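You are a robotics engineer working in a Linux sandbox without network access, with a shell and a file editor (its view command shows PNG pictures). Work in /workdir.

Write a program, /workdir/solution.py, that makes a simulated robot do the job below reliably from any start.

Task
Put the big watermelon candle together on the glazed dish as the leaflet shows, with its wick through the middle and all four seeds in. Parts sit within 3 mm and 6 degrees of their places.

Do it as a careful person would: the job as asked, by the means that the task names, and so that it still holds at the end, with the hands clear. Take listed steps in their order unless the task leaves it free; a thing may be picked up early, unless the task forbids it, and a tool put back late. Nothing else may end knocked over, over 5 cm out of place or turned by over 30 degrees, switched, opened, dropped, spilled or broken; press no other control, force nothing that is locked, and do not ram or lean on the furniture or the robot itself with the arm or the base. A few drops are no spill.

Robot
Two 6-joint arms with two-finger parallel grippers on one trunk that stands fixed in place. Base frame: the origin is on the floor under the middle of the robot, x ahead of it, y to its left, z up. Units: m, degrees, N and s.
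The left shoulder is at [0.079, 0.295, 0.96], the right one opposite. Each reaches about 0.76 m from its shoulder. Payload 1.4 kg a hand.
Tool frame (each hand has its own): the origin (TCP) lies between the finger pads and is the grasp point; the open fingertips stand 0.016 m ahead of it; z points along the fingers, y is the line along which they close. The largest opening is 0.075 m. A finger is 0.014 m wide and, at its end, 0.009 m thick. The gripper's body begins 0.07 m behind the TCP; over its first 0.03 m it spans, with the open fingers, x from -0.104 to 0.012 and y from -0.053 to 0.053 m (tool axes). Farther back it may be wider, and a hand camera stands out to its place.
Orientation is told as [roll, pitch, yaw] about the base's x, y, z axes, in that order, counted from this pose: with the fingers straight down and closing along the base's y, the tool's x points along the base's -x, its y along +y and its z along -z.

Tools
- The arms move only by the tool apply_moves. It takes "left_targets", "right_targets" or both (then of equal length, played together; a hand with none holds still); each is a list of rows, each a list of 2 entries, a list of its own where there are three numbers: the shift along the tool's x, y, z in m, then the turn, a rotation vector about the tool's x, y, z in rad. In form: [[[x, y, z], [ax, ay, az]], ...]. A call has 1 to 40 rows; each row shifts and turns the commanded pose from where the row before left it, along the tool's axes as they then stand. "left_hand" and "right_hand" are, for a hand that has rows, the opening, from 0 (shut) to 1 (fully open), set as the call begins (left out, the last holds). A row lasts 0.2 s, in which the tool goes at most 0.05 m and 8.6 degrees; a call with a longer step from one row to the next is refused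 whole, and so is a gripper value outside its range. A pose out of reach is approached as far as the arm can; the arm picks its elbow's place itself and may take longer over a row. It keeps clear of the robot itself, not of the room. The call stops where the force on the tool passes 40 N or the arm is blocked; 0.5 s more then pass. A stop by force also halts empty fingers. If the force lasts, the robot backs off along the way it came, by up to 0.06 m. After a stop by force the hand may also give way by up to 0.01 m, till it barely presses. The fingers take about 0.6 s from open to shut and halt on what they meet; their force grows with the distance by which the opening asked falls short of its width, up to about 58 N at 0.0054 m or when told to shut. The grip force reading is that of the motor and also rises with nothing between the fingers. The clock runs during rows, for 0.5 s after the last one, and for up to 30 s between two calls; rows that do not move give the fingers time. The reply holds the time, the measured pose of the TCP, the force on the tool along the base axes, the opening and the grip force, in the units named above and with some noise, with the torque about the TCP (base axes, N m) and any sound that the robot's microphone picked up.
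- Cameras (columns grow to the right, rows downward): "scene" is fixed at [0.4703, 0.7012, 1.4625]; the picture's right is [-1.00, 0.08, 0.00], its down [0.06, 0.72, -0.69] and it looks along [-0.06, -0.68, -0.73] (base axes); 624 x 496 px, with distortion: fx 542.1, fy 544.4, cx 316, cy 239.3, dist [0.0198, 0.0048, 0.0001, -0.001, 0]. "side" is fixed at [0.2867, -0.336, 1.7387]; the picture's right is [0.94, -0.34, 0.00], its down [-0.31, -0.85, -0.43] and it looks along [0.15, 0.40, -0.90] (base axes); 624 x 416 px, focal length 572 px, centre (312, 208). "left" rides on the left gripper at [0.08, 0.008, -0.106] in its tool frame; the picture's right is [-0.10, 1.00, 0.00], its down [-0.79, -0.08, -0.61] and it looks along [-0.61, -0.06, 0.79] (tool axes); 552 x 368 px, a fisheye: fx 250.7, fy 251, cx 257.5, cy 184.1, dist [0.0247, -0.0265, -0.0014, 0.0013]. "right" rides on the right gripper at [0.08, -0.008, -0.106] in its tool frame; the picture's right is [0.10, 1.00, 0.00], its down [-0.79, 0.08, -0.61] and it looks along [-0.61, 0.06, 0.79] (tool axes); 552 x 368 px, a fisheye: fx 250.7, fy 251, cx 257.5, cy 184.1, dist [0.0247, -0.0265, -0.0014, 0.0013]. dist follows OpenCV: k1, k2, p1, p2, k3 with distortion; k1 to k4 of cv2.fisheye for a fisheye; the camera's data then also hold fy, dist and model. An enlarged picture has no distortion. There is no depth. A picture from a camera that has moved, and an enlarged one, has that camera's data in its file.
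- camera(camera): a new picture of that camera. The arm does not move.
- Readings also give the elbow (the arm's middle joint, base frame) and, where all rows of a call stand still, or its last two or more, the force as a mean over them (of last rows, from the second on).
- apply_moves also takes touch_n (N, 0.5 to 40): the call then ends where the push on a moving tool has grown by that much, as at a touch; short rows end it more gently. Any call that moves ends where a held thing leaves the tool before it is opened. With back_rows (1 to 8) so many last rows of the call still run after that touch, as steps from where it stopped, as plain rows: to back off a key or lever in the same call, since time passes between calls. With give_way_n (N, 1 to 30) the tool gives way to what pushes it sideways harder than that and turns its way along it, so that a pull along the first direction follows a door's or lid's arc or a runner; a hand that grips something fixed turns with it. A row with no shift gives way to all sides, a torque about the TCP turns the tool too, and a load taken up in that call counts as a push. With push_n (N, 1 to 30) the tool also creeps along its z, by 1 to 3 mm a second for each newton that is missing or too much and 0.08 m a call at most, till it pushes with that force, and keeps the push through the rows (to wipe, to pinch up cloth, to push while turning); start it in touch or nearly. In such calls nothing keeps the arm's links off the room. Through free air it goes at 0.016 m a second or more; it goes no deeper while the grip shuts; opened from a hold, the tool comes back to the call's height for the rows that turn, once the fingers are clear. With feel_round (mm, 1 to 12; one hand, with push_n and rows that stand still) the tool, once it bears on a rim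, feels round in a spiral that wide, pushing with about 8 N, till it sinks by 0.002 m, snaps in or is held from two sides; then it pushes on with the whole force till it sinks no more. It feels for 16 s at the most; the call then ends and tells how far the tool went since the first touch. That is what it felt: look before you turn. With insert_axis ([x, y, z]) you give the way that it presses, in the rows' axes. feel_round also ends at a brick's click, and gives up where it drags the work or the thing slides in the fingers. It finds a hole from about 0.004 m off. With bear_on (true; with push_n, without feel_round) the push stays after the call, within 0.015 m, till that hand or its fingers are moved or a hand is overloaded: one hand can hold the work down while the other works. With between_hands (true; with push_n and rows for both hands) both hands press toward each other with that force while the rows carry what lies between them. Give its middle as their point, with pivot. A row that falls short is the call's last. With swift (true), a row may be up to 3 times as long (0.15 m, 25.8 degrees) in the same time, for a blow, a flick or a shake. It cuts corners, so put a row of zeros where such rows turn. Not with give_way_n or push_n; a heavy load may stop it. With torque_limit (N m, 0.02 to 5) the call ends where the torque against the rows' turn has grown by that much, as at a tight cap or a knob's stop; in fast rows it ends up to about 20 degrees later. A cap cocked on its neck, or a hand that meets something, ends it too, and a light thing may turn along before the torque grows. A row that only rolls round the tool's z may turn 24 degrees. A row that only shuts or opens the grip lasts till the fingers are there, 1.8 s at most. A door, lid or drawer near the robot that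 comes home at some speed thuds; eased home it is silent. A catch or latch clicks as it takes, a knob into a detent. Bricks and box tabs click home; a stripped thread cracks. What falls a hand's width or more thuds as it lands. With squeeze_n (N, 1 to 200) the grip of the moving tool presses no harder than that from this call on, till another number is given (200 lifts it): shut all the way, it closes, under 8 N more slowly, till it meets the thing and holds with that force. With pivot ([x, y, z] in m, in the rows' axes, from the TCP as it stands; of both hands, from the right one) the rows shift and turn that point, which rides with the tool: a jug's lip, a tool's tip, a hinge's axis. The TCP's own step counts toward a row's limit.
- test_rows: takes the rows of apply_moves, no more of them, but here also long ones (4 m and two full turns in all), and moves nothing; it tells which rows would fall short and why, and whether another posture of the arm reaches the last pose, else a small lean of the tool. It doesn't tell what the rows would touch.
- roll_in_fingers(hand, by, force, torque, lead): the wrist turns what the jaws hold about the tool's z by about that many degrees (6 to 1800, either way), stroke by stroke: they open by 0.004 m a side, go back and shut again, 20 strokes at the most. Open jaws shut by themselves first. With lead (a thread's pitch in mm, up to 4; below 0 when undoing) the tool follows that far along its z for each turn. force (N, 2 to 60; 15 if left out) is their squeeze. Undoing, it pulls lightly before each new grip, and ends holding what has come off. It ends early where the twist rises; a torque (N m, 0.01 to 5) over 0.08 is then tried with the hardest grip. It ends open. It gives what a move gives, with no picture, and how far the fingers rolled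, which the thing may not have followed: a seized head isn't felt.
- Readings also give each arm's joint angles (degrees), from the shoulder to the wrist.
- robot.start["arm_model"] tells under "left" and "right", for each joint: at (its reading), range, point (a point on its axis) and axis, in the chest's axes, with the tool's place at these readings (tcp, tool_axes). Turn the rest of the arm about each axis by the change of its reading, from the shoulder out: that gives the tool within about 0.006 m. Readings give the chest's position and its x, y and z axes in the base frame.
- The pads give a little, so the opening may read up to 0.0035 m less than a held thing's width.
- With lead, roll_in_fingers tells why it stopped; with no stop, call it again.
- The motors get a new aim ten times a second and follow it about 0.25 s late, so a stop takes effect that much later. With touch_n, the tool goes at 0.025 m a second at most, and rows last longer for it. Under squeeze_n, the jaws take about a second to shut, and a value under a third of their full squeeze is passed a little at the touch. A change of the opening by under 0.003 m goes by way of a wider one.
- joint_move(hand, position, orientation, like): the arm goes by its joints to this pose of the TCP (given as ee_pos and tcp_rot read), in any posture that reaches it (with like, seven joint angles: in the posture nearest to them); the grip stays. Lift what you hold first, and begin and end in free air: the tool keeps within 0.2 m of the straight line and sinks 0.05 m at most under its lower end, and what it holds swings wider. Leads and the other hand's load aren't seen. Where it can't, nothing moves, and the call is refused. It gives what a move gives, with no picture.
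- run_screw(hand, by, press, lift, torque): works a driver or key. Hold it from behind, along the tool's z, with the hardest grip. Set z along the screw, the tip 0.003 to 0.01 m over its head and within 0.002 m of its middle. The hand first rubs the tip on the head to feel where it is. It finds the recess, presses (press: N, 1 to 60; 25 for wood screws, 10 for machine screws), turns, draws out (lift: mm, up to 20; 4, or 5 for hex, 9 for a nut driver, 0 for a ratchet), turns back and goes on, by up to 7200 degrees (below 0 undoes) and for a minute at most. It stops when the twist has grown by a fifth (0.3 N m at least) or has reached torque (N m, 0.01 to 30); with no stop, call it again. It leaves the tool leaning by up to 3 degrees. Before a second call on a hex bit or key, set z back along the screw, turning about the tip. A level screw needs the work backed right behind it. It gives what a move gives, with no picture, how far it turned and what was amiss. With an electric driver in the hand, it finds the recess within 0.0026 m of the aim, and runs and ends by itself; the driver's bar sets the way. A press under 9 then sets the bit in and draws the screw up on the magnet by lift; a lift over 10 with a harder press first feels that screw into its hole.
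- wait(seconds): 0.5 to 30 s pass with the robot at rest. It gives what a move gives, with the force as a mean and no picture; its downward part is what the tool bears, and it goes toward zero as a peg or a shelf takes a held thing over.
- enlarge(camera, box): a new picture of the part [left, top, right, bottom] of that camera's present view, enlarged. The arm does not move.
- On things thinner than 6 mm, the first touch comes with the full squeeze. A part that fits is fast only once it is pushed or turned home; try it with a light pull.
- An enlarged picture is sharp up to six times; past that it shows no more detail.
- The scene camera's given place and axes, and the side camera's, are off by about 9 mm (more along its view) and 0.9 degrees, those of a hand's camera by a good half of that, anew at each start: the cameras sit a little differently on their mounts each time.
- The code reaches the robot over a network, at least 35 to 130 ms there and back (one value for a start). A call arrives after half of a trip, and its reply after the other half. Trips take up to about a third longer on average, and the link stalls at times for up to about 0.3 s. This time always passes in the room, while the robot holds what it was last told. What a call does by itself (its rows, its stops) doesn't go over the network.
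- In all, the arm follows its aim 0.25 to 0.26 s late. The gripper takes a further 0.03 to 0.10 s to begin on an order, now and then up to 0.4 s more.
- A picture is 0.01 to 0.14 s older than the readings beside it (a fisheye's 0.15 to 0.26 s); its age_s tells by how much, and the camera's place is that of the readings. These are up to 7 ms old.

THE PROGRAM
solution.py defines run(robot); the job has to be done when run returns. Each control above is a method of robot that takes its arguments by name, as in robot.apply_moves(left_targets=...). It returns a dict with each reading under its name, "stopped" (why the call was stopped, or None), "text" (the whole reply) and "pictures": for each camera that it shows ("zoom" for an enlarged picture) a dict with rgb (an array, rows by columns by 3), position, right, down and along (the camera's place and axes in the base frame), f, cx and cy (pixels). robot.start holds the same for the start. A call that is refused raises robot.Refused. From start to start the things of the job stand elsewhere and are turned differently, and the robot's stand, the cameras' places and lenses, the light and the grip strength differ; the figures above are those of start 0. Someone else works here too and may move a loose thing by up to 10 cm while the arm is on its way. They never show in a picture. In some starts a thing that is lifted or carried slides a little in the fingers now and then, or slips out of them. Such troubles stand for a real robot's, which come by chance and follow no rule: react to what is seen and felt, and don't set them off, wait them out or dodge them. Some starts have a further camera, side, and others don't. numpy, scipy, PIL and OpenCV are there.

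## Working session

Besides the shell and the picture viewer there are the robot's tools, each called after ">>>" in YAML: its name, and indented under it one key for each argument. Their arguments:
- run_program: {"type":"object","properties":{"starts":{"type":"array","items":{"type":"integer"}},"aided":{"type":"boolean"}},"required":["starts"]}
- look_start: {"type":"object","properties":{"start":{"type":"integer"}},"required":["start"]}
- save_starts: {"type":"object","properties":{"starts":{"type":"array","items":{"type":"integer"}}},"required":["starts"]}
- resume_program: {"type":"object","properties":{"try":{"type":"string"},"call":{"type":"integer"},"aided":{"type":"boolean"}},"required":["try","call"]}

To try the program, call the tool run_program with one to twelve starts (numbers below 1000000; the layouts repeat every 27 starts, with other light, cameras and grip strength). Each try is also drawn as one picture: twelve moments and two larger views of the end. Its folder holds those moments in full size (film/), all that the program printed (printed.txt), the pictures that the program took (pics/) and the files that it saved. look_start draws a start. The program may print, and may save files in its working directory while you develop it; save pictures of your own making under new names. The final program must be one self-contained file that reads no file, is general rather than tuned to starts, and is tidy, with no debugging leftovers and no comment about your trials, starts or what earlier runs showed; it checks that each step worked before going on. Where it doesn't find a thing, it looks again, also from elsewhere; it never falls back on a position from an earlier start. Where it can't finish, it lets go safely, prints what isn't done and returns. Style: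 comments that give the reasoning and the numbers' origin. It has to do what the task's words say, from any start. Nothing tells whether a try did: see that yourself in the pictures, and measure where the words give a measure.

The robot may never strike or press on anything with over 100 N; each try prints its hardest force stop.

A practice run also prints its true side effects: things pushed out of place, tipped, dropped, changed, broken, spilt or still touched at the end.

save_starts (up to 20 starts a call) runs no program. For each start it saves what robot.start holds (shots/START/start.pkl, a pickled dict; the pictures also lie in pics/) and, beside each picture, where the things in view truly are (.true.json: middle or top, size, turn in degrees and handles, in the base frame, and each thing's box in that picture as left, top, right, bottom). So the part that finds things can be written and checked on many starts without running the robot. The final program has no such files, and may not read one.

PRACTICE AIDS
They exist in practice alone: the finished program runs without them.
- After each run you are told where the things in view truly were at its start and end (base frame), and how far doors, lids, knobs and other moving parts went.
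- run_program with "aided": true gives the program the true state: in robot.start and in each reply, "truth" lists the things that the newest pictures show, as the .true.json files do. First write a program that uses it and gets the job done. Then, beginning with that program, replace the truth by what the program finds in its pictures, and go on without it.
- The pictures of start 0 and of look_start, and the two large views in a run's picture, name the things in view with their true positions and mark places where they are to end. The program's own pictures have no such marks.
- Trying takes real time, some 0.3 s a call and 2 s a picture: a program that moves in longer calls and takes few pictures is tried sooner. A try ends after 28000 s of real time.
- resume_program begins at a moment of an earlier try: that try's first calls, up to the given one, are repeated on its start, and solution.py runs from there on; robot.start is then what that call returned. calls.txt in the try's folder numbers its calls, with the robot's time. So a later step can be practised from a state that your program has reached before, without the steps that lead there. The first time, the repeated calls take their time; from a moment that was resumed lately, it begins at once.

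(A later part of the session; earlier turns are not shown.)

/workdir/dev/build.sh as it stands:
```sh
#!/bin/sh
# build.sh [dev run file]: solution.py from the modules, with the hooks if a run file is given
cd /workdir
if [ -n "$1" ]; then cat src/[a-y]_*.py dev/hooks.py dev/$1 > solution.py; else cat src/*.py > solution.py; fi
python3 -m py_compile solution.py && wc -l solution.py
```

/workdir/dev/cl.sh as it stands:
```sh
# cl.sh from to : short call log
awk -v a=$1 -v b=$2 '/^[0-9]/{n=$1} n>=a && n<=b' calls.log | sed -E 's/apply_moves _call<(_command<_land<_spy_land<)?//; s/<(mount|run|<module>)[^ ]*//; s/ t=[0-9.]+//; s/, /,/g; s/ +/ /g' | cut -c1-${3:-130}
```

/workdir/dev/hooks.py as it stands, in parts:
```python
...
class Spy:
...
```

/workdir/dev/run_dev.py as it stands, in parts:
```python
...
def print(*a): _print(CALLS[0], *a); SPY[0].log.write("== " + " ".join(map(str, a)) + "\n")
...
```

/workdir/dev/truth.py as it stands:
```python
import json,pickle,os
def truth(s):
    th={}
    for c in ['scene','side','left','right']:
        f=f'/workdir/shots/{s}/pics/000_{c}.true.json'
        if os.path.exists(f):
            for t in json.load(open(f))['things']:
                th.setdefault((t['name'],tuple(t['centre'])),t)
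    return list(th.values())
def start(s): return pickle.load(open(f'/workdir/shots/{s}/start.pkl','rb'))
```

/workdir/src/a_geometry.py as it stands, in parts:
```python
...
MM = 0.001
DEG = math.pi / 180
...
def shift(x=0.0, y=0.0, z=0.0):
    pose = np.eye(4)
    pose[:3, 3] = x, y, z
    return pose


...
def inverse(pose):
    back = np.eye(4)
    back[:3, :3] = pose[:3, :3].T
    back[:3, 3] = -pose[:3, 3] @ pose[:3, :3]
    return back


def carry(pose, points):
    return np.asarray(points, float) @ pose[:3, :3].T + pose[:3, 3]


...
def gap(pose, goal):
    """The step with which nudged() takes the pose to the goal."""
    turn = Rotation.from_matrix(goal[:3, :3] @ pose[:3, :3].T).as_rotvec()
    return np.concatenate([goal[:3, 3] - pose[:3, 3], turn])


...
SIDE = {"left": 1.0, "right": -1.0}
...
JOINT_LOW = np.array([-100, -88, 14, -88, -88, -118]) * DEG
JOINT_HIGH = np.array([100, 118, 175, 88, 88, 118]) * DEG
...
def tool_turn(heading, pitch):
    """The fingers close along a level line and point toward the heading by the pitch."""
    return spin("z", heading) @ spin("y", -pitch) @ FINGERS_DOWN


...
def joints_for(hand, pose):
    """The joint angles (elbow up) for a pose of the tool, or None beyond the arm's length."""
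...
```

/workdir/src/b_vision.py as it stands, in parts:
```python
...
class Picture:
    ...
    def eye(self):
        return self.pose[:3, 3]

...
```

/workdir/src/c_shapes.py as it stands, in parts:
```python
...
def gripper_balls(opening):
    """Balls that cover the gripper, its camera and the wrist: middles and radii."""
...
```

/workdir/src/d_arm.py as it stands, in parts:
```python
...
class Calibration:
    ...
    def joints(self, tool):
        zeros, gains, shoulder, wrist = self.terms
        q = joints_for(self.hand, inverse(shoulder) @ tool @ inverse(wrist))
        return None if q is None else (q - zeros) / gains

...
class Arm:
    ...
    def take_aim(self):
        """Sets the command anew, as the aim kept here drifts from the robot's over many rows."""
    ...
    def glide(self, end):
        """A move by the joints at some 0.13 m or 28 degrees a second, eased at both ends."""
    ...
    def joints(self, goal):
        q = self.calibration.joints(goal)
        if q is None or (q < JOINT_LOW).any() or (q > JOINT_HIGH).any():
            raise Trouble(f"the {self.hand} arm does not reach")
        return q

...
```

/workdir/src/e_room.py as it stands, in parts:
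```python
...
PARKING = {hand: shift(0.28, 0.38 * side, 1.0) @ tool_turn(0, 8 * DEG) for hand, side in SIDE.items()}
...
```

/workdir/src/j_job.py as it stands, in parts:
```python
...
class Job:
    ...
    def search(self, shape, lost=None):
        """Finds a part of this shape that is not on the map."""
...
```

View /tmp/m.png

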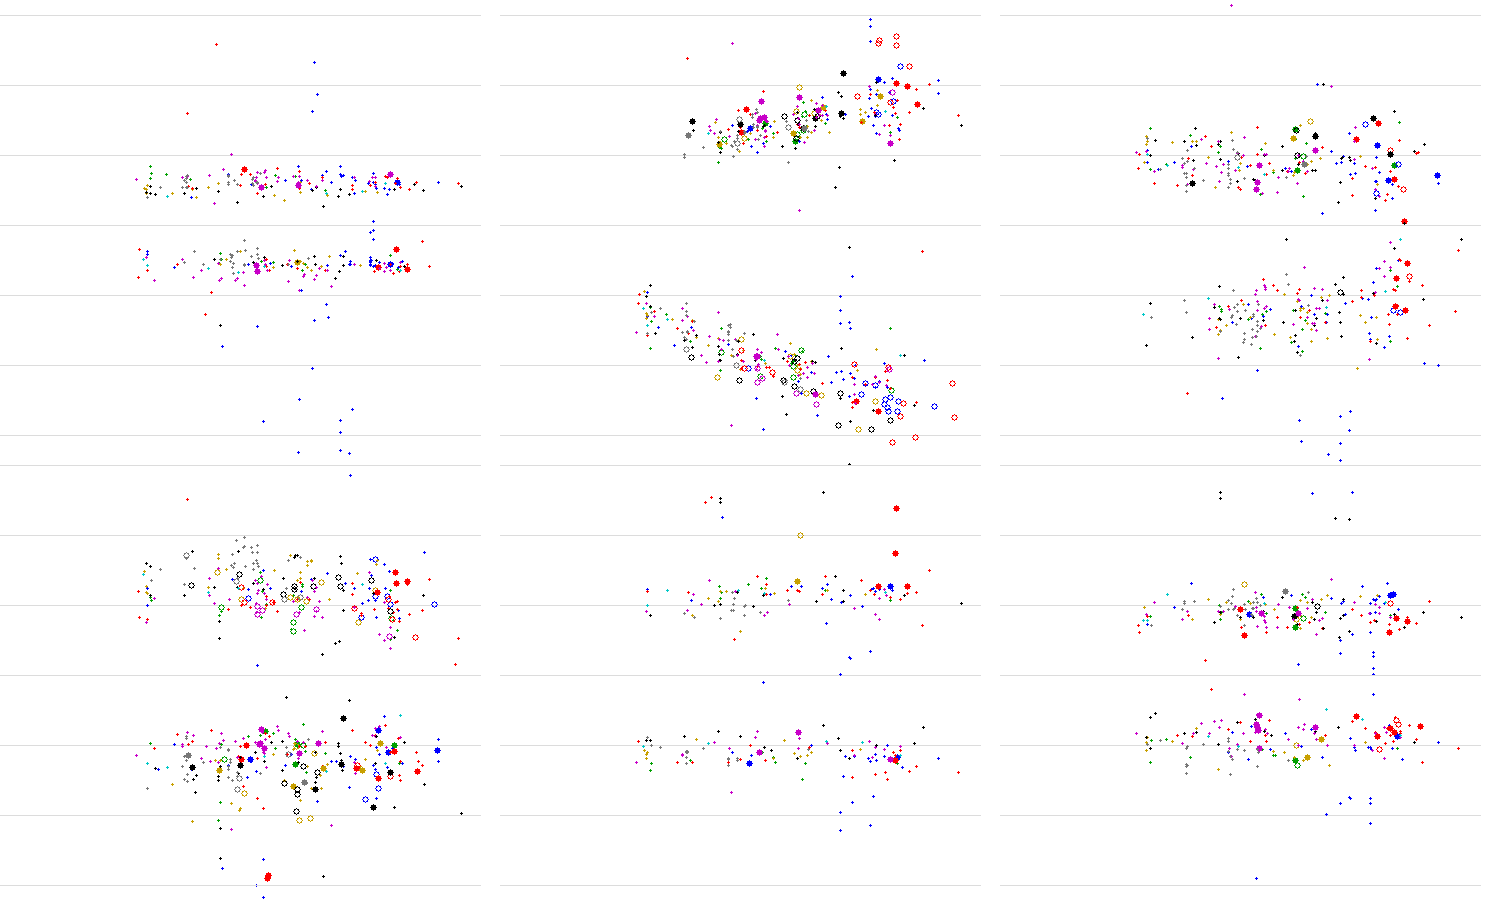

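```bash
cd /workdir/dev && cat > l2.py <<'E'
from lib import *
for r in sys.argv[1:]:
    for L in pickle.load(open(f'../runs/{r}/lands.pkl','rb')):
        m=(L['q']-L['end'])/DEG
        if np.abs(m).max()>1.6: print(r,L['call'],L['hand'],'end',(L['end']/DEG).round(0),'turn',((L['end']-L['start'])/DEG).round(0),'miss',m.round(1))
A=pickle.load(open('/tmp/A.pkl','rb')); A=A[np.abs(A[:,10])<1.4]
for j in range(6):
    for s in (1,-1):
        B=A[(A[:,1]==j)&(A[:,2]*s>0)&((A[:,5]>0)|(s<0))]; X=np.column_stack([np.ones(len(B)),B[:,4]-.4]); c=np.linalg.lstsq(X,B[:,3],rcond=None)[0]
        X2=np.column_stack([X,np.sin(B[:,7]),np.sin(B[:,8]),np.sin(B[:,9]),B[:,11]]); c2=np.linalg.lstsq(X2,B[:,3],rcond=None)[0]
        print(j,s,len(B),c,'sd',np.std(B[:,3]).round(2),np.std(B[:,3]-X@c).round(2),np.std(B[:,3]-X2@c2).round(2),'miss rms',np.sqrt(np.mean(B[:,10]**2)).round(2))
E
OMP_NUM_THREADS=1 python3 l2.py 019_start1 019_start3 019_start4 019_start24
```

```text
019_start1 292 right end [67. 42. 88. 50.  2. 52.] turn [ 8. -3.  4. -2.  0. 82.] miss [ -1.3   0.6  -1.3   0.5   0.2 -15.2]
019_start1 295 right end [ 60.  33. 103.  44.   2.  29.] turn [-5. -9. 16. -7. -0. -9.] miss [  1.   -3.2   2.9  -1.5   0.1 -16.3]
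019_start1 299 right end [48. 36. 78. 51.  5. 10.] turn [-13.   6. -28.   9.   3.  -2.] miss [13.4 -6.2 27.8 -9.  -2.8  2. ]
019_start1 301 right end [54. 49. 54. 76.  2. 95.] turn [ -7.  20. -52.  34.  -0.  82.] miss [  7.2 -19.7  51.6 -33.8   0.1 -82.5]
019_start1 303 right end [ 53.  41.  69.  60. -10. -53.] turn [ -9.  11. -36.  18. -12. -65.] miss [  8.7 -11.   36.3 -18.1  12.1  65.1]
019_start1 305 right end [  44.   47.   58.   74.    2. -105.] turn [ -17.   18.  -48.   32.   -0. -117.] miss [ 13.1 -17.8  56.6 -33.7   0.1 151.3]
019_start1 307 right end [ 49.  17. 128.  35.   2.  40.] turn [ -8. -13.  14.  -6.  -0.  -6.] miss [  8.3  12.6 -13.6   5.9   0.1   6.7]
019_start1 311 right end [ 57.  27. 114.  44.   2.  47.] turn [-0. -2. -1.  3. -0.  0.] miss [ 0.   2.1  0.9 -3.1  0.  -0. ]
019_start1 312 right end [54. 49. 54. 76.  2. 95.] turn [ -3.  20. -61.  36.  -0.  48.] miss [-0.4 -1.4  4.7 -4.6  0.1  0.9]
019_start1 314 right end [46. 39. 72. 57. 12. 42.] turn [ -8.  -9.  13. -14.  10. -54.] miss [-0.4 -0.7  3.5 -4.3  0.9  0.4]
019_start1 316 right end [ 50.  36.  77.  52.  -3. -21.] turn [  5.  -2.   1.  -1. -17. -64.] miss [-0.2 -0.8  3.6 -4.5  0.6  0.5]
019_start1 318 right end [  44.   47.   58.   74.    2. -105.] turn [ -6.  12. -23.  27.   5. -84.] miss [-0.3 -0.5  3.6 -4.1  0.7  0.7]
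019_start1 320 right end [ 55.  36.  95.  49.   2. -86.] turn [ 12. -11.  33. -21.  -1.  18.] miss [-0.2  0.3  2.1 -4.1  0.4  0.8]
019_start1 321 right end [ 55.  37.  96.  46.   2. -86.] turn [ 0.  1. -1.  1. -0. -1.] miss [-0.2  1.   0.9 -2.   0.4  0.1]
019_start1 325 right end [ 55.  36.  96.  47.   3. -86.] turn [-0. -2. -1.  3.  0.  0.] miss [-0.2  0.4  1.1 -3.5  0.3  0.8]
019_start1 326 right end [  44.   47.   58.   74.    2. -105.] turn [-11.  10. -39.  30.  -1. -20.] miss [-0.3 -0.8  3.4 -3.9  0.6  0.2]
019_start1 328 right end [ 53.  41.  70.  60. -10. -53.] turn [  9.  -6.   8. -10. -12.  52.] miss [-0.  -1.3  4.  -4.5  0.3  0.3]
019_start1 330 right end [48. 36. 78. 51.  5. 10.] turn [-5. -4.  5. -5. 15. 63.] miss [-0.3 -0.5  2.8 -3.8  0.9  0.5]
019_start1 332 right end [54. 49. 54. 76.  2. 95.] turn [  7.  14. -27.  29.  -4.  84.] miss [-0.1 -1.3  4.3 -4.3  0.1  0.4]
019_start1 335 right end [54. 49. 54. 76.  2. 95.] turn [ 0.  1. -4.  4. -0. -0.] miss [ 0.1 -1.3  4.6 -4.4  0.1  0.3]
019_start1 337 right end [46. 39. 72. 57. 12. 42.] turn [ -9.  -9.  13. -14.  10. -53.] miss [-0.2 -0.3  2.6 -3.3  0.6  0.1]
019_start1 339 right end [  44.   47.   58.   74.    2. -105.] turn [  -2.    8.  -17.   20.  -11. -147.] miss [-0.1 -0.6  3.7 -4.2  0.5  0.1]
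019_start1 341 right end [ 50.  36.  77.  52.  -3. -21.] turn [  7. -10.  15. -18.  -6.  84.] miss [-0.1 -0.7  3.3 -4.   0.5  0.2]
019_start1 343 right end [ 58.  45.  83.  52.   2. -30.] turn [ 8.  9.  2.  4.  5. -9.] miss [-0.   0.8  1.3 -3.2 -0.1  0.3]
019_start1 346 right end [ 58.  44.  83.  52.   2. -29.] turn [-0. -1. -1.  3. -0.  0.] miss [ 0.   0.2  1.2 -3.  -0.1  0.2]
019_start1 347 right end [67. 42. 87. 51.  2. 52.] turn [ 8. -3.  3.  2.  0. 81.] miss [ -1.6   0.8   1.2  -3.    0.1 -17.2]
019_start1 348 right end [67. 42. 87. 50.  2. 52.] turn [ 2. -0. -1.  2. -0. 17.] miss [ -0.8  -1.4   1.7  -2.3  -0.1 -16. ]
019_start1 351 right end [ 60.  33. 103.  43.   2.  29.] turn [-6. -8. 14. -4.  0. -8.] miss [  2.2  -2.9   1.3  -1.8  -0.  -15.4]
019_start1 355 right end [48. 36. 78. 51.  5. 10.] turn [-14.   6. -27.  10.   3.  -3.] miss [14.5 -6.1 26.6 -9.7 -2.8 -2.7]
019_start1 357 right end [54. 49. 54. 76.  2. 95.] turn [ -8.  20. -50.  35.  -0.  87.] miss [  8.3 -19.7  50.4 -34.6   0.1 -87.5]
019_start1 359 right end [ 53.  41.  70.  60. -10. -53.] turn [-10.  11. -35.  19. -12. -60.] miss [  9.9 -11.   35.1 -19.   12.1  60. ]
019_start1 361 right end [  44.   47.   58.   74.    2. -105.] turn [ -19.   18.  -47.   33.   -0. -112.] miss [ 18.7 -17.7  46.5 -33.    0.2 112.1]
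019_start1 363 right end [ 51.  25. 117.  38.   2.   7.] turn [-11.  -5.  12.  -3.  -0.   0.] miss [ 11.    5.  -12.    2.9   0.2  -0.3]
019_start3 171 right end [ 26.  18. 123.  36.   3.  95.] turn [-33.  -8.  14.  -5.  -0.   3.] miss [ 0.4  2.  -0.7 -0.4 -0.3  0.9]
019_start3 174 right end [ 14.  17. 126.  35.   3. 107.] turn [-12.  -3.   3.  -0.   0.  11.] miss [ 0.7  1.9 -0.7 -0.1 -0.3  0.4]
019_start3 177 right end [29. 54. 67. 30. 18. 28.] turn [ 14.  35. -58.  -5.  15. -79.] miss [ 0.7  1.7 -0.4  0.2  0.3  0.5]
019_start3 184 right end [ 33.  71.  38.  47.  -2. -12.] turn [ 0.  1.  3. -3.  0. -0.] miss [-0.1 -0.   1.9 -1.3 -0.1 -0.2]
019_start3 322 right end [  6.  36. 108.  35. -18. -94.] turn [ -1.  18. -24.   7.  -0.   0.] miss [ 0.1 -0.2 -0.2  3.2  0.1  0.6]
019_start3 323 right end [  6.  37. 108.  35. -19. -94.] turn [ 0.  1.  0. -3. -1. -1.] miss [ 0.2 -0.4  0.1  2.6  0.5  0.4]
019_start3 324 right end [  6.  37. 108.  35. -18. -94.] turn [-1.  1.  0. -3. -1. -1.] miss [ 0.5 -0.3 -0.1  2.2  0.4  0.2]
019_start3 327 right end [  6.  39. 108.  34. -19. -94.] turn [ 0.  2.  0. -3. -1.  0.] miss [ 0.  -2.1 -0.3  2.6  0.1  0.1]
019_start3 328 right end [  6.  39. 108.  34. -19. -94.] turn [ 0.  2.  0. -2. -0.  0.] miss [ 0.1 -2.  -0.5  2.5 -0.1  0.1]
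019_start3 398 right end [ 62.  22. 121.  35.   4.  89.] turn [ 8. -8. 13. -5.  0. 83.] miss [ -3.6   3.8  -6.6   2.3  -0.2 -42.7]
019_start3 401 right end [ 56.  24. 116.  37.   4.  35.] turn [ -2.  -1.   2.  -1.   0. -12.] miss [ -3.2  -2.9   2.3  -2.    0.2 -42. ]
019_start3 404 right end [ 49.  19. 124.  38.  18. 103.] turn [ -5.  -3.   5.   3.  14. 110.] miss [   3.4   -4.5    3.1   -6.9  -10.7 -116.3]
019_start4 74 left end [-18.  35.  79.  66. -18. -99.] turn [  9.  -7.  11.  -2. -14. -68.] miss [ 0.2  2.  -0.9  1.4 -0.2 -1.4]
019_start4 77 left end [-32.   5. 122.  24.  12.  33.] turn [-15. -32.  46. -46.  31. 134.] miss [ 0.9 -0.   0.3  0.6 -1.4 -1.6]
019_start4 78 left end [-32.   7. 125.  20.  12.  33.] turn [-1.  2.  2. -4.  1.  2.] miss [ 0.8  0.2 -0.   0.9 -1.4 -1.6]
019_start4 81 left end [-4. 44. 66. 67. -3.  8.] turn [ 27.  38. -56.  42. -13. -22.] miss [-0.1  1.6 -2.1  1.1  0.3 -1.2]
019_start4 82 left end [-4. 44. 68. 65. -3.  8.] turn [ 0. -1.  4. -3. -0.  1.] miss [-0.1  1.4 -2.3  1.4  0.1 -1.1]
019_start4 290 right end [ 61.  22. 116.  40.  -3.  57.] turn [ 13. -27.  60. -29. -15. -12.] miss [-0.4  0.8 -2.3  1.2  0.6  0.3]
019_start4 291 right end [ 61.  24. 117.  36.  -3.  57.] turn [ 0.  1.  4. -4. -1. -0.] miss [-0.3 -1.3 -3.5  4.1  0.4  0.2]
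019_start4 294 right end [ 52.  28. 112.  39.  -2. -24.] turn [-10.   5.  -2.  -2.  -0. -80.] miss [ 0.3 -2.5 -2.1  2.6 -0.5 -0.7]
019_start4 297 right end [37. 44. 82. 52. -2. -9.] turn [-15.  19. -27.  11.   0.  16.] miss [ 0.3 -2.1 -2.7  3.   0.4 -0.5]
019_start4 300 right end [ 31.  35.  98.  45.  -2. -93.] turn [ -6.  -7.  19. -10.  -0. -84.] miss [ 0.3 -2.3 -2.2  2.6  0.3 -0.5]
0 1 163 [ 0.6  -0.02] sd 0.18 0.18 0.18 miss rms 0.17
0 -1 148 [-0.59  0.05] sd 0.16 0.16 0.16 miss rms 0.18
1 1 223 [1.5  2.58] sd 0.36 0.32 0.31 miss rms 0.33
1 -1 263 [-2.03 -4.28] sd 0.45 0.3 0.27 miss rms 0.46
2 1 217 [ 0.83 -0.73] sd 0.4 0.4 0.39 miss rms 0.37
2 -1 205 [-1.26  1.59] sd 0.42 0.41 0.41 miss rms 0.38
3 1 191 [ 1.2  -1.14] sd 0.36 0.35 0.33 miss rms 0.3
3 -1 257 [-1.25  0.48] sd 0.38 0.37 0.36 miss rms 0.36
4 1 110 [1.11 0.25] sd 0.3 0.3 0.3 miss rms 0.29
4 -1 119 [-1.17 -0.58] sd 0.24 0.23 0.23 miss rms 0.21
5 1 175 [0.9  0.15] sd 0.23 0.23 0.23 miss rms 0.22
5 -1 166 [-0.95 -0.01] sd 0.32 0.32 0.32 miss rms 0.24
```

```bash
cd /workdir/runs/019_start3; sh ../../dev/cl.sh 163 177 150; sh ../../dev/cl.sh 316 329 150; cd ../019_start4; sh ../../dev/cl.sh 286 291 150; cd ../019_start1;  sh ../../dev/cl.sh 289 292 150; grep -n '^29[0-9]' calls.txt | cut -c1-200
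```

```text
163 step<rise right n=13 p=[0.3808,0.0885,0.847] F=[2.1,5.7,0.5] w=0.0656 g=0.1 
 turn 0.0 -2.5 0.0 1.6 -0.1 0.3 miss -0.03 0.13 -0.30 0.04 -0.36 0.14 mm [1.7 0.2 0.7]
164 enlarge zoom<check_seat<move_one<_spy_move<build 
== heart 0.81 [ 1.1 -0.6 0.6 -0.7 -0.4 1.4]
165 open_to<views<examine<bring_map_up_to_date<_spy_update right n=3 p=[0.3806,0.0885,0.8469] F=[2.1,4.6,-0.3] w=0.0748 g=0.1 
166 glide<_travel right n=7 p=[0.3812,0.0877,0.859] F=[-0.9,-1.5,-0.5] w=0.0748 g=0.0 
 turn -0.0 -0.6 -2.1 2.7 0.1 0.0 miss -0.06 0.34 -0.20 0.17 -0.07 0.17 mm [ 0.4 -0.6 -1.9]
167 glide<_travel right n=15 p=[0.28,-0.0066,0.8633] F=[0.4,-0.3,0.4] w=0.0748 g=0.1 
 turn 1.6 -30.1 47.4 -15.7 8.5 -3.1 miss 0.08 0.11 -0.75 0.10 -0.44 -0.15 mm [2.7 2.8 2.8]
168 glide<_travel right n=8 p=[0.2784,-0.0052,0.8187] F=[0.6,0.4,2.0] w=0.0748 g=0.1 
 turn 0.0 4.6 5.4 -9.6 0.4 0.0 miss 0.20 0.10 -1.05 0.65 -0.25 -0.07 mm [1.6 3.6 3.5]
169 camera look<look<examine<bring_map_up_to_date<_spy_update<build 
170 enlarge zoom<examine<bring_map_up_to_date<_spy_update<build 
171 glide<_travel right n=14 p=[0.3601,-0.1916,0.8055] F=[-1.2,-0.7,-0.5] w=0.0748 g=0.0 
 turn -33.0 -8.2 13.8 -4.9 -0.1 2.9 miss 0.42 1.96 -0.68 -0.41 -0.34 0.90 mm [ 1.4 2.2 -7.3]
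172 camera look<look<examine<bring_map_up_to_date<_spy_update<build 
173 enlarge zoom<examine<bring_map_up_to_date<_spy_update<build 
174 glide<_travel right n=9 p=[0.3749,-0.2535,0.8054] F=[0.6,-0.1,0.5] w=0.0748 g=0.1 
 turn -12.4 -3.3 2.7 -0.3 0.1 11.0 miss 0.68 1.94 -0.73 -0.10 -0.27 0.40 mm [ 0.3 3.2 -7.1]
175 camera look<look<examine<bring_map_up_to_date<_spy_update<build 
176 enlarge zoom<examine<bring_map_up_to_date<_spy_update<build 
177 glide<_travel right n=21 p=[0.5269,0.0006,0.7974] F=[1.8,1.5,-0.7] w=0.0748 g=0.1 
 turn 14.2 35.2 -57.9 -5.5 15.3 -79.0 miss 0.68 1.74 -0.44 0.16 0.32 0.48 mm [ -6.4 4.8 -13.9]
316 step<rise right n=11 p=[0.3461,0.1125,0.8375] F=[4.8,5.2,0.7] w=0.007 g=35.0 
 turn 0.0 -0.5 0.0 0.0 0.0 -1.4 miss 0.00 0.29 0.06 -0.13 0.03 -0.10 mm [-0.3 -0.3 -2.7]
317 step<settle right n=14 p=[0.3452,0.1108,0.8396] F=[4.6,4.9,1.4] w=0.007 g=35.7 
 turn 0.7 0.0 -1.0 1.5 -1.6 0.7 miss 0.01 -0.00 0.33 -0.31 0.07 0.01 mm [-0.3 0. -1.4]
318 enlarge zoom<_line_up<put<move_one<_spy_move<build 
== the seed is not in the fingers as it was
319 glide<_travel right n=14 p=[0.29,0.0389,0.8387] F=[-0.4,-0.6,0.1] w=0.007 g=35.0 
 turn -0.2 -22.6 40.6 -17.8 0.0 0.2 miss 0.11 -0.30 0.31 -0.10 0.03 -0.11 mm [-1.3 -0.2 0.8]
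320 glide<_travel right n=40 p=[0.3414,-0.2803,0.7801] F=[4.0,1.4,-1.7] w=0.007 g=35.1 
321 glide<_travel right n=2 p=[0.3405,-0.2787,0.7791] F=[-2.1,-0.9,0.1] w=0.007 g=35.4 
 turn -45.5 -15.4 41.1 -26.8 -42.2 -195.8 miss 0.04 -0.75 0.42 -0.26 0.07 0.12 mm [0.2 0.4 2.1]
322 glide<_travel right n=11 p=[0.4191,-0.2731,0.7638] F=[-1.5,0.1,2.8] w=0.007 g=35.4 
 turn -0.6 17.8 -24.2 6.7 -0.1 0.5 miss 0.08 -0.20 -0.21 3.19 0.08 0.60 mm [-11.9 -0.5 2. ]
323 step<settle right n=17 p=[0.4206,-0.2712,0.7638] F=[-1.5,0.5,3.4] w=0.007 g=34.9 
 turn 0.0 0.7 0.0 -3.0 -0.7 -0.7 miss 0.19 -0.36 0.06 2.59 0.50 0.43 mm [-10.8 1.6 2. ]
324 step<settle right n=16 p=[0.4231,-0.2694,0.7639] F=[0.1,0.5,4.2] w=0.007 g=34.6 
 turn -0.7 0.7 0.0 -2.7 -0.7 -0.7 miss 0.50 -0.31 -0.08 2.22 0.41 0.19 mm [-8.3 3.6 2.1]
325 step<settle right n=15 p=[0.4264,-0.271,0.764] F=[-0.4,0.6,4.6] w=0.007 g=34.5 
 turn -0.7 0.7 0.0 -2.1 -0.7 -0.7 miss 0.16 -0.40 0.03 1.38 0.47 0.18 mm [-5.1 2. 2.2]
326 step<settle right n=14 p=[0.428,-0.2711,0.7639] F=[0.5,0.2,3.5] w=0.007 g=35.1 
 turn 0.0 0.7 0.0 -1.4 -0.7 -0.7 miss 0.11 -0.31 -0.07 1.13 0.41 -0.05 mm [-3.4 1.6 2. ]
327 step<_lower right n=13 p=[0.4296,-0.2721,0.7625] F=[-3.8,0.2,11.2] w=0.007 g=34.9 
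 turn 0.0 2.5 0.0 -2.8 -0.5 0.0 miss 0.01 -2.10 -0.27 2.59 0.14 0.13 mm [-1.8 0.3 13.7]
328 step<_lower right n=13 p=[0.4312,-0.2725,0.7624] F=[-3.4,-0.6,10.8] w=0.007 g=34.9 
 turn 0.0 2.2 0.0 -2.3 -0.2 0.0 miss 0.05 -1.96 -0.47 2.46 -0.14 0.05 mm [-0.2 -0.1 13.6]
329 open_to<withdraw<let_go<put_down<recover right n=3 p=[0.4368,-0.2719,0.7561] F=[0.3,-0.4,2.1] w=0.0162 g=0.0 
286 glide<_travel right n=28 p=[0.3672,0.0963,0.8917] F=[-1.0,-1.4,-0.2] w=0.0752 g=0.0 
 turn -4.2 11.4 -20.6 23.5 -2.2 -115.2 miss -0.01 -0.03 -0.19 -0.09 0.04 0.36 mm [0.6 0.8 1.2]
287 camera look<look<_leads<search<bring_map_up_to_date<_spy_update 
288 glide<_travel right n=39 p=[0.3819,0.0592,0.8824] F=[0.4,0.5,-0.6] w=0.0752 g=0.1 
 turn 0.6 -1.4 2.7 -5.6 14.0 178.4 miss -0.05 0.21 0.55 -0.37 0.28 0.00 mm [-1. -0.6 -4.2]
289 camera look<look<_leads<search<bring_map_up_to_date<_spy_update 
290 glide<_travel right n=17 p=[0.2523,-0.0406,0.8259] F=[3.1,4.1,-1.6] w=0.0752 g=0.0 
 turn 12.6 -26.5 59.6 -28.6 -14.6 -12.0 miss -0.38 0.80 -2.26 1.17 0.63 0.28 mm [4.2 6.9 3.4]
291 glide<_travel right n=7 p=[0.2528,-0.0396,0.8264] F=[3.4,4.3,-0.8] w=0.0752 g=0.0 
 turn 0.4 1.2 3.5 -4.4 -0.6 -0.3 miss -0.27 -1.25 -3.50 4.14 0.41 0.19 mm [ 4.8 8. 18.9]
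289 glide<_travel right n=11 p=[0.245,0.051,0.8067] F=[-0.5,-1.3,-0.2] w=0.0746 g=0.1 
 turn 8.0 8.0 6.0 0.0 5.2 -8.4 miss -0.10 -0.18 0.64 0.19 -0.14 0.11 mm [-1.1 -4.1 -0.9]
290 camera look<look<examine<search<bring_map_up_to_date<_spy_update 
291 enlarge zoom<examine<search<bring_map_up_to_date<_spy_update<build 
292 glide<_travel right n=23 p=[0.2432,0.0502,0.8073] F=[2.4,5.2,-1.1] w=0.0746 g=0.1 
 turn 8.2 -2.6 4.1 -2.3 0.2 81.8 miss -1.25 0.61 -1.29 0.54 0.22 -15.25 mm [-2.2 -4.3 0.9]
290:290 651.8 s camera
291:291 652.2 s enlarge
292:292 658.9 s apply_moves
293:293 658.9 s camera
294:294 659.5 s enlarge
295:295 665.4 s apply_moves
296:296 665.4 s camera
297:297 666.1 s enlarge
298:298 671.8 s apply_moves
299:299 673.0 s apply_moves
```

```bash
cd /workdir/dev && cat > run_self.py <<'E'
@guarded
def run(robot):
    robot = Spy(robot); arms = [Arm(robot, h) for h in SIDE]
    for arm in arms: arm.take_aim(); arm.glide(arm.joints(PARKING[arm.hand]))
    arm = arms[1]; arm.glide(arm.joints(shift(.36, -.1, .92) @ tool_turn(0, 0))); arm.take_aim(); out = []
    for y, z, h, p in itertools.product((-.3, -.15, 0, .1), (.76, .85, .95), (-40, 0, 45, 90, 135), (-20, 0, 30)):
        poses = [arm.aim] + [shift(x, y, z) @ tool_turn(h * DEG, p * DEG) for x in np.arange(.36, .13, -.006)]
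        q = joints_for("right", poses[1])
        if q is None or (q < JOINT_LOW).any() or (q > JOINT_HIGH).any(): continue
        rows = [gap(np.eye(4), inverse(a) @ b).round(4) for a, b in zip(poses, poses[1:])]
        try: text = robot.test_rows(right_targets=[[r[:3].tolist(), r[3:].tolist()] for r in rows])["text"]
        except robot.Refused as e: text = "REFUSED " + str(e)
        out.append((y, z, h, p, text))
    pickle.dump(out, open("self.pkl", "wb")); print(len(out), out[40][-1][:600])
E
./build.sh run_self.py
```

```text
2123 solution.py
```

>>> run_program:
  starts: [1]
  aided: true

```text
start 1: the program ran to its end; ended at 26 s after 139 calls; force stops 0; side effects: none; picture: runs/020_start1/film.png
truly, at the start (base frame, m): wax rind shell middle [0.512, 0.333, 0.761], turned 52.0 degrees; wax pith shell middle [0.389, 0.228, 0.763], turned 1.0 degrees; short wick middle [0.447, -0.022, 0.773], turned 68.0 degrees; wax melon heart middle [0.533, 0.001, 0.766], turned 59.0 degrees; wax seed middle [0.47, -0.087, 0.747], turned -99.0 degrees; wax seed middle [0.512, -0.116, 0.747], turned 144.0 degrees; wax seed middle [0.346, -0.166, 0.747], turned 10.0 degrees; wax seed middle [0.307, -0.213, 0.747], turned -77.0 degrees; glazed candle dish middle [0.385, 0.08, 0.749], turned -90.0 degrees; melon board middle [0.435, 0.08, 0.737], turned -90.0 degrees
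truly, at the end (base frame, m): wax rind shell middle [0.512, 0.333, 0.761], turned 52.0 degrees; wax pith shell middle [0.389, 0.228, 0.763], turned 1.0 degrees; short wick middle [0.447, -0.022, 0.773], turned 68.0 degrees; wax melon heart middle [0.533, 0.001, 0.766], turned 59.0 degrees; wax seed middle [0.47, -0.087, 0.747], turned -99.0 degrees; wax seed middle [0.512, -0.116, 0.747], turned 144.0 degrees; wax seed middle [0.346, -0.166, 0.747], turned 10.0 degrees; wax seed middle [0.307, -0.213, 0.747], turned -77.0 degrees; glazed candle dish middle [0.385, 0.08, 0.749], turned -90.0 degrees; melon board middle [0.435, 0.08, 0.737], turned -90.0 degrees; melon leaflet middle [0.707, 0.096, 0.863], turned -91.0 degrees
133 right hand would fall short: row 10, 11, 12, 13, 14, 15, 16, 17, 18, 19, 20, 21, 22, 23, 24, 25, 26, 27, 28, 29, 30, 31, 32, 33, 34, 35, 36, 37, 38, 39 (row 10: the arm would meet the robot's body; short by 0.008 m and 0.0 degrees; no clear posture reaches the last pose from here)
```

```bash
cd /workdir/dev && cat > sf.py <<'E'
from lib import *
import re
O=pickle.load(open('../runs/020_start1/self.pkl','rb')); xs=np.arange(.36,.13,-.006)
mid,rad=gripper_balls(.075)
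for y,z,h,p,t in O:
    m=re.search(r'\(row (\d+): ([^;]*);',t)
    if not m: print(y,z,h,p,'-',t[:30]) if 'would fall' in t or 'REF' in t else None; continue
    x=xs[int(m[1])-1]; T=shift(x,y,z)@tool_turn(h*DEG,p*DEG); q=joints_for('right',T); B=carry(T,mid); i=np.argmin(B[:,0]-rad)
    if 'body' in m[2]: print(y,z,h,p,'row',m[1],f'x {x:.3f}',m[2][-12:],(q/DEG).round(0),'ball',(mid[i]/MM).round(0),(B[i]-[rad[i],0,0]).round(3).tolist())
print(collections.Counter(re.search(r'\(row (\d+): ([^;]*);',t)[2] if '(row' in t else t[:40] for *_,t in O))
E
OMP_NUM_THREADS=1 python3 sf.py
```

```text
-0.3 0.76 -40 -20 row 29 x 0.192 robot's body [-17.  25. 143.  30.   8. -22.] ball [  87.    0. -118.] [0.132, -0.273, 0.901]
-0.3 0.76 -40 0 row 27 x 0.204 robot's body [ -9.   8. 157.  15.  -0. -31.] ball [  87.    0. -118.] [0.109, -0.244, 0.878]
-0.3 0.76 -40 30 row 13 x 0.288 robot's body [  9.   8. 159.  -8. -22. -44.] ball [  87.    0. -118.] [0.157, -0.214, 0.819]
-0.3 0.76 0 -20 row 36 x 0.150 robot's body [  0.  22. 150.  28.  -0.   0.] ball [  87.    0. -118.] [0.081, -0.3, 0.901]
-0.3 0.76 0 0 row 28 x 0.198 robot's body [  0.   9. 156.  15.  -0.   0.] ball [  87.    0. -118.] [0.083, -0.3, 0.878]
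-0.3 0.76 0 30 row 10 x 0.306 robot's body [  0.   9. 161. -20.  -0.   0.] ball [  87.    0. -118.] [0.144, -0.3, 0.819]
-0.3 0.76 45 -20 row 28 x 0.198 robot's body [ 19.  25. 143.  30.  -9.  25.] ball [  87.    0. -118.] [0.141, -0.329, 0.901]
-0.3 0.76 45 0 row 26 x 0.210 robot's body [ 10.   9. 156.  15.  -0.  35.] ball [  87.    0. -118.] [0.12, -0.362, 0.878]
-0.3 0.76 45 30 row 17 x 0.264 robot's body [-10.   5. 163.  -6.  24.  52.] ball [  87.    0. -118.] [0.141, -0.395, 0.819]
-0.3 0.76 90 -20 row 24 x 0.222 robot's body [ 31.  20. 152.  19. -17.  57.] ball [-48.  54. -48.] [0.152, -0.238, 0.789]
-0.3 0.76 90 0 row 24 x 0.222 robot's body [ 15.   6. 159.  15.  -0.  75.] ball [-48.  54. -48.] [0.152, -0.252, 0.808]
-0.3 0.76 90 30 row 24 x 0.222 robot's body [-16.   9. 157.  23.  29. 108.] ball [-48.  54. -48.] [0.152, -0.282, 0.826]
-0.3 0.85 -40 -20 row 28 x 0.198 robot's body [-16.   7. 137.  55.   8. -22.] ball [  87.    0. -118.] [0.138, -0.273, 0.991]
-0.3 0.85 -40 0 row 28 x 0.198 robot's body [ -9. -14. 148.  46.  -0. -31.] ball [  87.    0. -118.] [0.103, -0.244, 0.968]
-0.3 0.85 -40 30 row 27 x 0.204 robot's body [ 15. -40. 161.  41. -24. -51.] ball [  87.    0. -118.] [0.073, -0.214, 0.909]
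-0.3 0.85 0 -20 row 31 x 0.180 robot's body [  0.   6. 137.  56.  -0.   0.] ball [  87.    0. -118.] [0.111, -0.3, 0.991]
-0.3 0.85 0 0 row 24 x 0.222 robot's body [  0.  -6. 142.  45.  -0.   0.] ball [  87.    0. -118.] [0.107, -0.3, 0.968]
-0.3 0.85 0 30 row 18 x 0.258 robot's body [  0. -30. 159.  21.  -0.   0.] ball [  87.    0. -118.] [0.096, -0.3, 0.909]
-0.3 0.85 45 -20 row 28 x 0.198 robot's body [ 19.   6. 137.  55.  -9.  25.] ball [  87.    0. -118.] [0.141, -0.329, 0.991]
-0.3 0.85 45 0 row 28 x 0.198 robot's body [ 10. -15. 148.  47.  -0.  35.] ball [  87.    0. -118.] [0.108, -0.362, 0.968]
-0.3 0.85 45 30 row 27 x 0.204 robot's body [-16. -38. 160.  42.  26.  57.] ball [  87.    0. -118.] [0.081, -0.395, 0.909]
-0.3 0.85 90 -20 row 24 x 0.222 robot's body [ 31.  -3. 146.  48. -17.  57.] ball [-48.  54. -48.] [0.152, -0.238, 0.879]
-0.3 0.85 90 0 row 27 x 0.204 robot's body [ 17. -21. 152.  49.  -0.  73.] ball [-48.  54. -48.] [0.134, -0.252, 0.898]
-0.3 0.85 90 30 row 26 x 0.210 robot's body [-17. -15. 149.  56.  29. 109.] ball [-48.  54. -48.] [0.14, -0.282, 0.916]
-0.3 0.95 -40 -20 row 36 x 0.150 robot's body [-21. -14. 131.  83.   6. -18.] ball [  87.    0. -118.] [0.09, -0.273, 1.091]
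-0.3 0.95 -40 0 row 36 x 0.150 robot's body [-13. -33. 135.  78.  -0. -27.] ball [  87.    0. -118.] [0.055, -0.244, 1.068]
-0.3 0.95 -40 30 row 34 x 0.162 robot's body [ 23. -52. 141.  77. -27. -60.] ball [  87.    0. -118.] [0.031, -0.214, 1.009]
-0.3 0.95 0 0 row 35 x 0.156 robot's body [  0. -30. 133.  77.  -0.   0.] ball [  87.    0. -118.] [0.041, -0.3, 1.068]
-0.3 0.95 0 30 row 20 x 0.246 robot's body [  0. -39. 140.  50.  -0.   0.] ball [  87.    0. -118.] [0.084, -0.3, 1.009]
-0.3 0.95 45 -20 row 35 x 0.156 robot's body [ 23. -14. 130.  82.  -7.  21.] ball [  87.    0. -118.] [0.099, -0.329, 1.091]
-0.3 0.95 45 0 row 35 x 0.156 robot's body [ 14. -32. 134.  78.  -0.  31.] ball [  87.    0. -118.] [0.066, -0.362, 1.068]
-0.3 0.95 45 30 row 34 x 0.162 robot's body [-24. -50. 140.  78.  28.  67.] ball [  87.    0. -118.] [0.039, -0.395, 1.009]
-0.3 0.95 90 -20 row 32 x 0.174 robot's body [ 41. -23. 136.  80. -15.  47.] ball [-48.  54. -48.] [0.104, -0.238, 0.979]
-0.3 0.95 90 0 row 32 x 0.174 robot's body [ 21. -35. 135.  79.  -0.  69.] ball [-48.  54. -48.] [0.104, -0.252, 0.998]
-0.3 0.95 90 30 row 31 x 0.180 robot's body [-21. -29. 133.  87.  28. 113.] ball [-48.  54. -48.] [0.11, -0.282, 1.016]
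-0.15 0.76 -40 -20 row 29 x 0.192 robot's body [ 23.  24. 144.  22.  18. -61.] ball [  87.    0. -118.] [0.132, -0.123, 0.901]
-0.15 0.76 -40 0 row 27 x 0.204 robot's body [ 34.  14. 148.  17.  -0. -74.] ball [  87.    0. -118.] [0.109, -0.094, 0.878]
-0.15 0.76 -40 30 row 13 x 0.288 robot's body [ 43.  21. 138.  17. -30. -82.] ball [  87.    0. -118.] [0.157, -0.064, 0.819]
-0.15 0.76 0 -20 row 35 x 0.156 robot's body [ 38.  28. 137.  31.  12. -36.] ball [  87.    0. -118.] [0.087, -0.15, 0.901]
-0.15 0.76 0 0 row 33 x 0.168 robot's body [ 45.  14. 149.  17.  -0. -45.] ball [  87.    0. -118.] [0.053, -0.15, 0.878]
-0.15 0.76 0 30 row 10 x 0.306 robot's body [ 37.  17. 148.  -9. -17. -33.] ball [  87.    0. -118.] [0.144, -0.15, 0.819]
-0.15 0.76 45 -20 row 28 x 0.198 robot's body [ 47.  36. 121.  43.   1.  -2.] ball [  87.    0. -118.] [0.141, -0.179, 0.901]
-0.15 0.76 45 0 row 26 x 0.210 robot's body [ 45.  20. 139.  21.  -0.  -0.] ball [  87.    0. -118.] [0.12, -0.212, 0.878]
-0.15 0.76 45 30 row 17 x 0.264 robot's body [ 34.  10. 159. -19.   5.   9.] ball [  87.    0. -118.] [0.141, -0.245, 0.819]
-0.15 0.76 90 -20 row 24 x 0.222 robot's body [ 57.  35. 123.  39. -11.  32.] ball [-48.  54. -48.] [0.152, -0.088, 0.789]
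-0.15 0.76 90 0 row 24 x 0.222 robot's body [ 50.  20. 139.  21.  -0.  40.] ball [-48.  54. -48.] [0.152, -0.102, 0.808]
-0.15 0.76 90 30 row 24 x 0.222 robot's body [ 33.   8. 159.  -4.  25.  53.] ball [-48.  54. -48.] [0.152, -0.132, 0.826]
-0.15 0.76 135 -20 row 15 x 0.276 robot's body [ 56.  28. 136.  20. -20.  78.] ball [-88.  38. -86.] [0.145, -0.098, 0.811]
-0.15 0.76 135 0 row 16 x 0.270 robot's body [ 45.  20. 139.  21.  -0.  90.] ball [-88.  38. -86.] [0.156, -0.115, 0.846]
-0.15 0.85 -40 -20 row 28 x 0.198 robot's body [ 22.   6. 137.  47.  18. -61.] ball [  87.    0. -118.] [0.138, -0.123, 0.991]
-0.15 0.85 -40 0 row 28 x 0.198 robot's body [ 35.  -5. 141.  45.  -0. -75.] ball [  87.    0. -118.] [0.103, -0.094, 0.968]
-0.15 0.85 -40 30 row 27 x 0.204 robot's body [  59.   -4.  140.   49.  -30. -100.] ball [  87.    0. -118.] [0.073, -0.064, 0.909]
-0.15 0.85 0 -20 row 33 x 0.168 robot's body [ 36.  13. 129.  55.  12. -34.] ball [  87.    0. -118.] [0.099, -0.15, 0.991]
-0.15 0.85 0 0 row 33 x 0.168 robot's body [ 45.  -5. 140.  44.  -0. -45.] ball [  87.    0. -118.] [0.053, -0.15, 0.968]
-0.15 0.85 0 30 row 32 x 0.174 robot's body [ 65. -21. 153.  35. -27. -62.] ball [  87.    0. -118.] [0.012, -0.15, 0.909]
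-0.15 0.85 45 -20 row 28 x 0.198 robot's body [ 47.  22. 116.  62.   1.  -2.] ball [  87.    0. -118.] [0.141, -0.179, 0.991]
-0.15 0.85 45 0 row 28 x 0.198 robot's body [ 47.   3. 133.  44.  -0.  -2.] ball [  87.    0. -118.] [0.108, -0.212, 0.968]
-0.15 0.85 45 30 row 27 x 0.204 robot's body [ 46. -27. 158.  19.  -1.  -1.] ball [  87.    0. -118.] [0.081, -0.245, 0.909]
-0.15 0.85 90 -20 row 24 x 0.222 robot's body [ 57.  20. 119.  58. -11.  32.] ball [-48.  54. -48.] [0.152, -0.088, 0.879]
-0.15 0.85 90 0 row 27 x 0.204 robot's body [ 53.   2. 134.  44.  -0.  37.] ball [-48.  54. -48.] [0.134, -0.102, 0.898]
-0.15 0.85 90 30 row 26 x 0.210 robot's body [ 35. -17. 151.  28.  24.  51.] ball [-48.  54. -48.] [0.14, -0.132, 0.916]
-0.15 0.85 135 -20 row 17 x 0.264 robot's body [ 58.  10. 132.  43. -19.  76.] ball [-88.  38. -86.] [0.133, -0.098, 0.901]
-0.15 0.85 135 0 row 26 x 0.210 robot's body [ 57.  -4. 139.  44.  -0.  78.] ball [-88.  38. -86.] [0.096, -0.115, 0.936]
-0.15 0.95 45 30 row 32 x 0.174 robot's body [ 55. -39. 139.  50.  -5.  -9.] ball [  87.    0. -118.] [0.051, -0.245, 1.009]
0 0.76 -40 -20 row 29 x 0.192 robot's body [ 49.  34. 124.  23.  20. -89.] ball [  87.    0. -118.] [0.132, 0.027, 0.901]
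0 0.76 -40 0 row 27 x 0.204 robot's body [ 57.  31. 121.  29.  -0. -97.] ball [  87.    0. -118.] [0.109, 0.056, 0.878]
0 0.76 -40 30 row 13 x 0.288 robot's body [  60.   41.  102.   42.  -30. -101.] ball [  87.    0. -118.] [0.157, 0.086, 0.819]
0 0.76 0 -20 row 35 x 0.156 robot's body [ 57.  42. 108.  41.  17. -55.] ball [  87.    0. -118.] [0.087, 0.0, 0.901]
0 0.76 0 0 row 33 x 0.168 robot's body [ 63.  33. 118.  30.  -0. -63.] ball [  87.    0. -118.] [0.053, 0.0, 0.878]
0 0.76 0 30 row 10 x 0.306 robot's body [ 56.  33. 117.  12. -25. -52.] ball [  87.    0. -118.] [0.144, 0.0, 0.819]
0 0.76 45 0 row 26 x 0.210 robot's body [ 61.  39. 105.  35.  -0. -16.] ball [  87.    0. -118.] [0.12, -0.062, 0.878]
0 0.76 45 30 row 17 x 0.264 robot's body [ 57.  26. 132.  -8.  -6. -11.] ball [  87.    0. -118.] [0.141, -0.095, 0.819]
0 0.76 90 -20 row 24 x 0.222 robot's body [68. 56. 79. 63. -7. 21.] ball [-48.  54. -48.] [0.152, 0.062, 0.789]
0 0.76 90 0 row 24 x 0.222 robot's body [ 65.  40. 105.  36.  -0.  25.] ball [-48.  54. -48.] [0.152, 0.048, 0.808]
0 0.76 90 30 row 24 x 0.222 robot's body [ 58.  24. 135.  -5.  16.  29.] ball [-48.  54. -48.] [0.152, 0.018, 0.826]
0 0.76 135 -20 row 15 x 0.276 robot's body [ 68.  48.  96.  44. -18.  65.] ball [-88.  38. -86.] [0.145, 0.052, 0.811]
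0 0.76 135 0 row 16 x 0.270 robot's body [ 62.  39. 106.  35.  -0.  73.] ball [-88.  38. -86.] [0.156, 0.035, 0.846]
0 0.76 135 30 row 20 x 0.246 robot's body [ 51.  33. 116.  27.  30.  83.] ball [-88.  38. -86.] [0.171, -0.003, 0.878]
0 0.85 -40 -20 row 28 x 0.198 robot's body [ 48.  20. 118.  43.  20. -88.] ball [  87.    0. -118.] [0.138, 0.027, 0.991]
0 0.85 -40 0 row 28 x 0.198 robot's body [ 58.  18. 115.  48.  -0. -98.] ball [  87.    0. -118.] [0.103, 0.056, 0.968]
0 0.85 -40 30 row 27 x 0.204 robot's body [  72.   26.  104.   63.  -28. -115.] ball [  87.    0. -118.] [0.073, 0.086, 0.909]
0 0.85 0 0 row 33 x 0.168 robot's body [ 63.  21. 111.  49.  -0. -63.] ball [  87.    0. -118.] [0.053, 0.0, 0.968]
0 0.85 0 30 row 32 x 0.174 robot's body [ 77.  13. 121.  39. -29. -75.] ball [  87.    0. -118.] [0.012, 0.0, 0.909]
0 0.85 45 0 row 28 x 0.198 robot's body [ 63.  28. 101.  52.  -0. -18.] ball [  87.    0. -118.] [0.108, -0.062, 0.968]
0 0.85 45 30 row 27 x 0.204 robot's body [ 67.   6. 132.  14. -11. -20.] ball [  87.    0. -118.] [0.081, -0.095, 0.909]
0 0.85 90 0 row 27 x 0.204 robot's body [ 67.  28. 100.  52.  -0.  23.] ball [-48.  54. -48.] [0.134, 0.048, 0.898]
0 0.85 90 30 row 26 x 0.210 robot's body [ 60.   7. 130.  16.  15.  27.] ball [-48.  54. -48.] [0.14, 0.018, 0.916]
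0 0.85 135 -20 row 17 x 0.264 robot's body [ 70.  36.  93.  60. -18.  64.] ball [-88.  38. -86.] [0.133, 0.052, 0.901]
0 0.85 135 0 row 26 x 0.210 robot's body [ 70.  24. 106.  50.  -0.  65.] ball [-88.  38. -86.] [0.096, 0.035, 0.936]
0 0.85 135 30 row 27 x 0.204 robot's body [ 57.  16. 117.  40.  29.  77.] ball [-88.  38. -86.] [0.129, -0.003, 0.968]
0.1 0.76 -40 -20 row 29 x 0.192 robot's body [ 58.  45. 102.  30.  20. -99.] ball [  87.    0. -118.] [0.132, 0.127, 0.901]
0.1 0.76 -40 0 row 27 x 0.204 robot's body [  64.   45.   94.   41.   -0. -104.] ball [  87.    0. -118.] [0.109, 0.156, 0.878]
0.1 0.76 -40 30 row 13 x 0.288 robot's body [  66.   60.   66.   63.  -29. -108.] ball [  87.    0. -118.] [0.157, 0.186, 0.819]
0.1 0.76 0 0 row 32 x 0.174 robot's body [ 68.  48.  88.  44.  -0. -68.] ball [  87.    0. -118.] [0.059, 0.1, 0.878]
0.1 0.76 0 30 row 10 x 0.306 robot's body [ 63.  48.  88.  29. -27. -60.] ball [  87.    0. -118.] [0.144, 0.1, 0.819]
0.1 0.76 45 30 row 17 x 0.264 robot's body [ 65.  39. 108.   4. -10. -17.] ball [  87.    0. -118.] [0.141, 0.005, 0.819]
0.1 0.76 90 30 row 24 x 0.222 robot's body [ 65.  37. 112.   3.  12.  22.] ball [-48.  54. -48.] [0.152, 0.118, 0.826]
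0.1 0.76 135 -20 row 15 x 0.276 robot's body [ 73.  69.  54.  67. -18.  61.] ball [-88.  38. -86.] [0.145, 0.152, 0.811]
0.1 0.76 135 0 row 16 x 0.270 robot's body [67. 56. 73. 51. -0. 68.] ball [-88.  38. -86.] [0.156, 0.135, 0.846]
0.1 0.76 135 30 row 20 x 0.246 robot's body [59. 46. 92. 33. 29. 74.] ball [-88.  38. -86.] [0.171, 0.097, 0.878]
0.1 0.85 -40 -20 row 28 x 0.198 robot's body [ 58.  34.  96.  47.  20. -98.] ball [  87.    0. -118.] [0.138, 0.127, 0.991]
0.1 0.85 -40 0 row 28 x 0.198 robot's body [  65.   35.   88.   56.   -0. -105.] ball [  87.    0. -118.] [0.103, 0.156, 0.968]
0.1 0.85 0 30 row 32 x 0.174 robot's body [ 80.  33.  92.  49. -30. -79.] ball [  87.    0. -118.] [0.012, 0.1, 0.909]
0.1 0.85 45 30 row 27 x 0.204 robot's body [ 73.  24. 108.  21. -14. -25.] ball [  87.    0. -118.] [0.081, 0.005, 0.909]
0.1 0.85 90 30 row 26 x 0.210 robot's body [ 67.  24. 108.  20.  11.  20.] ball [-48.  54. -48.] [0.14, 0.118, 0.916]
0.1 0.85 135 0 row 26 x 0.210 robot's body [75. 44. 74. 62. -0. 60.] ball [-88.  38. -86.] [0.096, 0.135, 0.936]
0.1 0.85 135 30 row 27 x 0.204 robot's body [64. 32. 94. 43. 28. 68.] ball [-88.  38. -86.] [0.129, 0.097, 0.968]
Counter({"the arm would meet the robot's body": 107, 'every row is in reach': 23, 'joint 6 at its end (1 is at the shoulder)': 3})
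```

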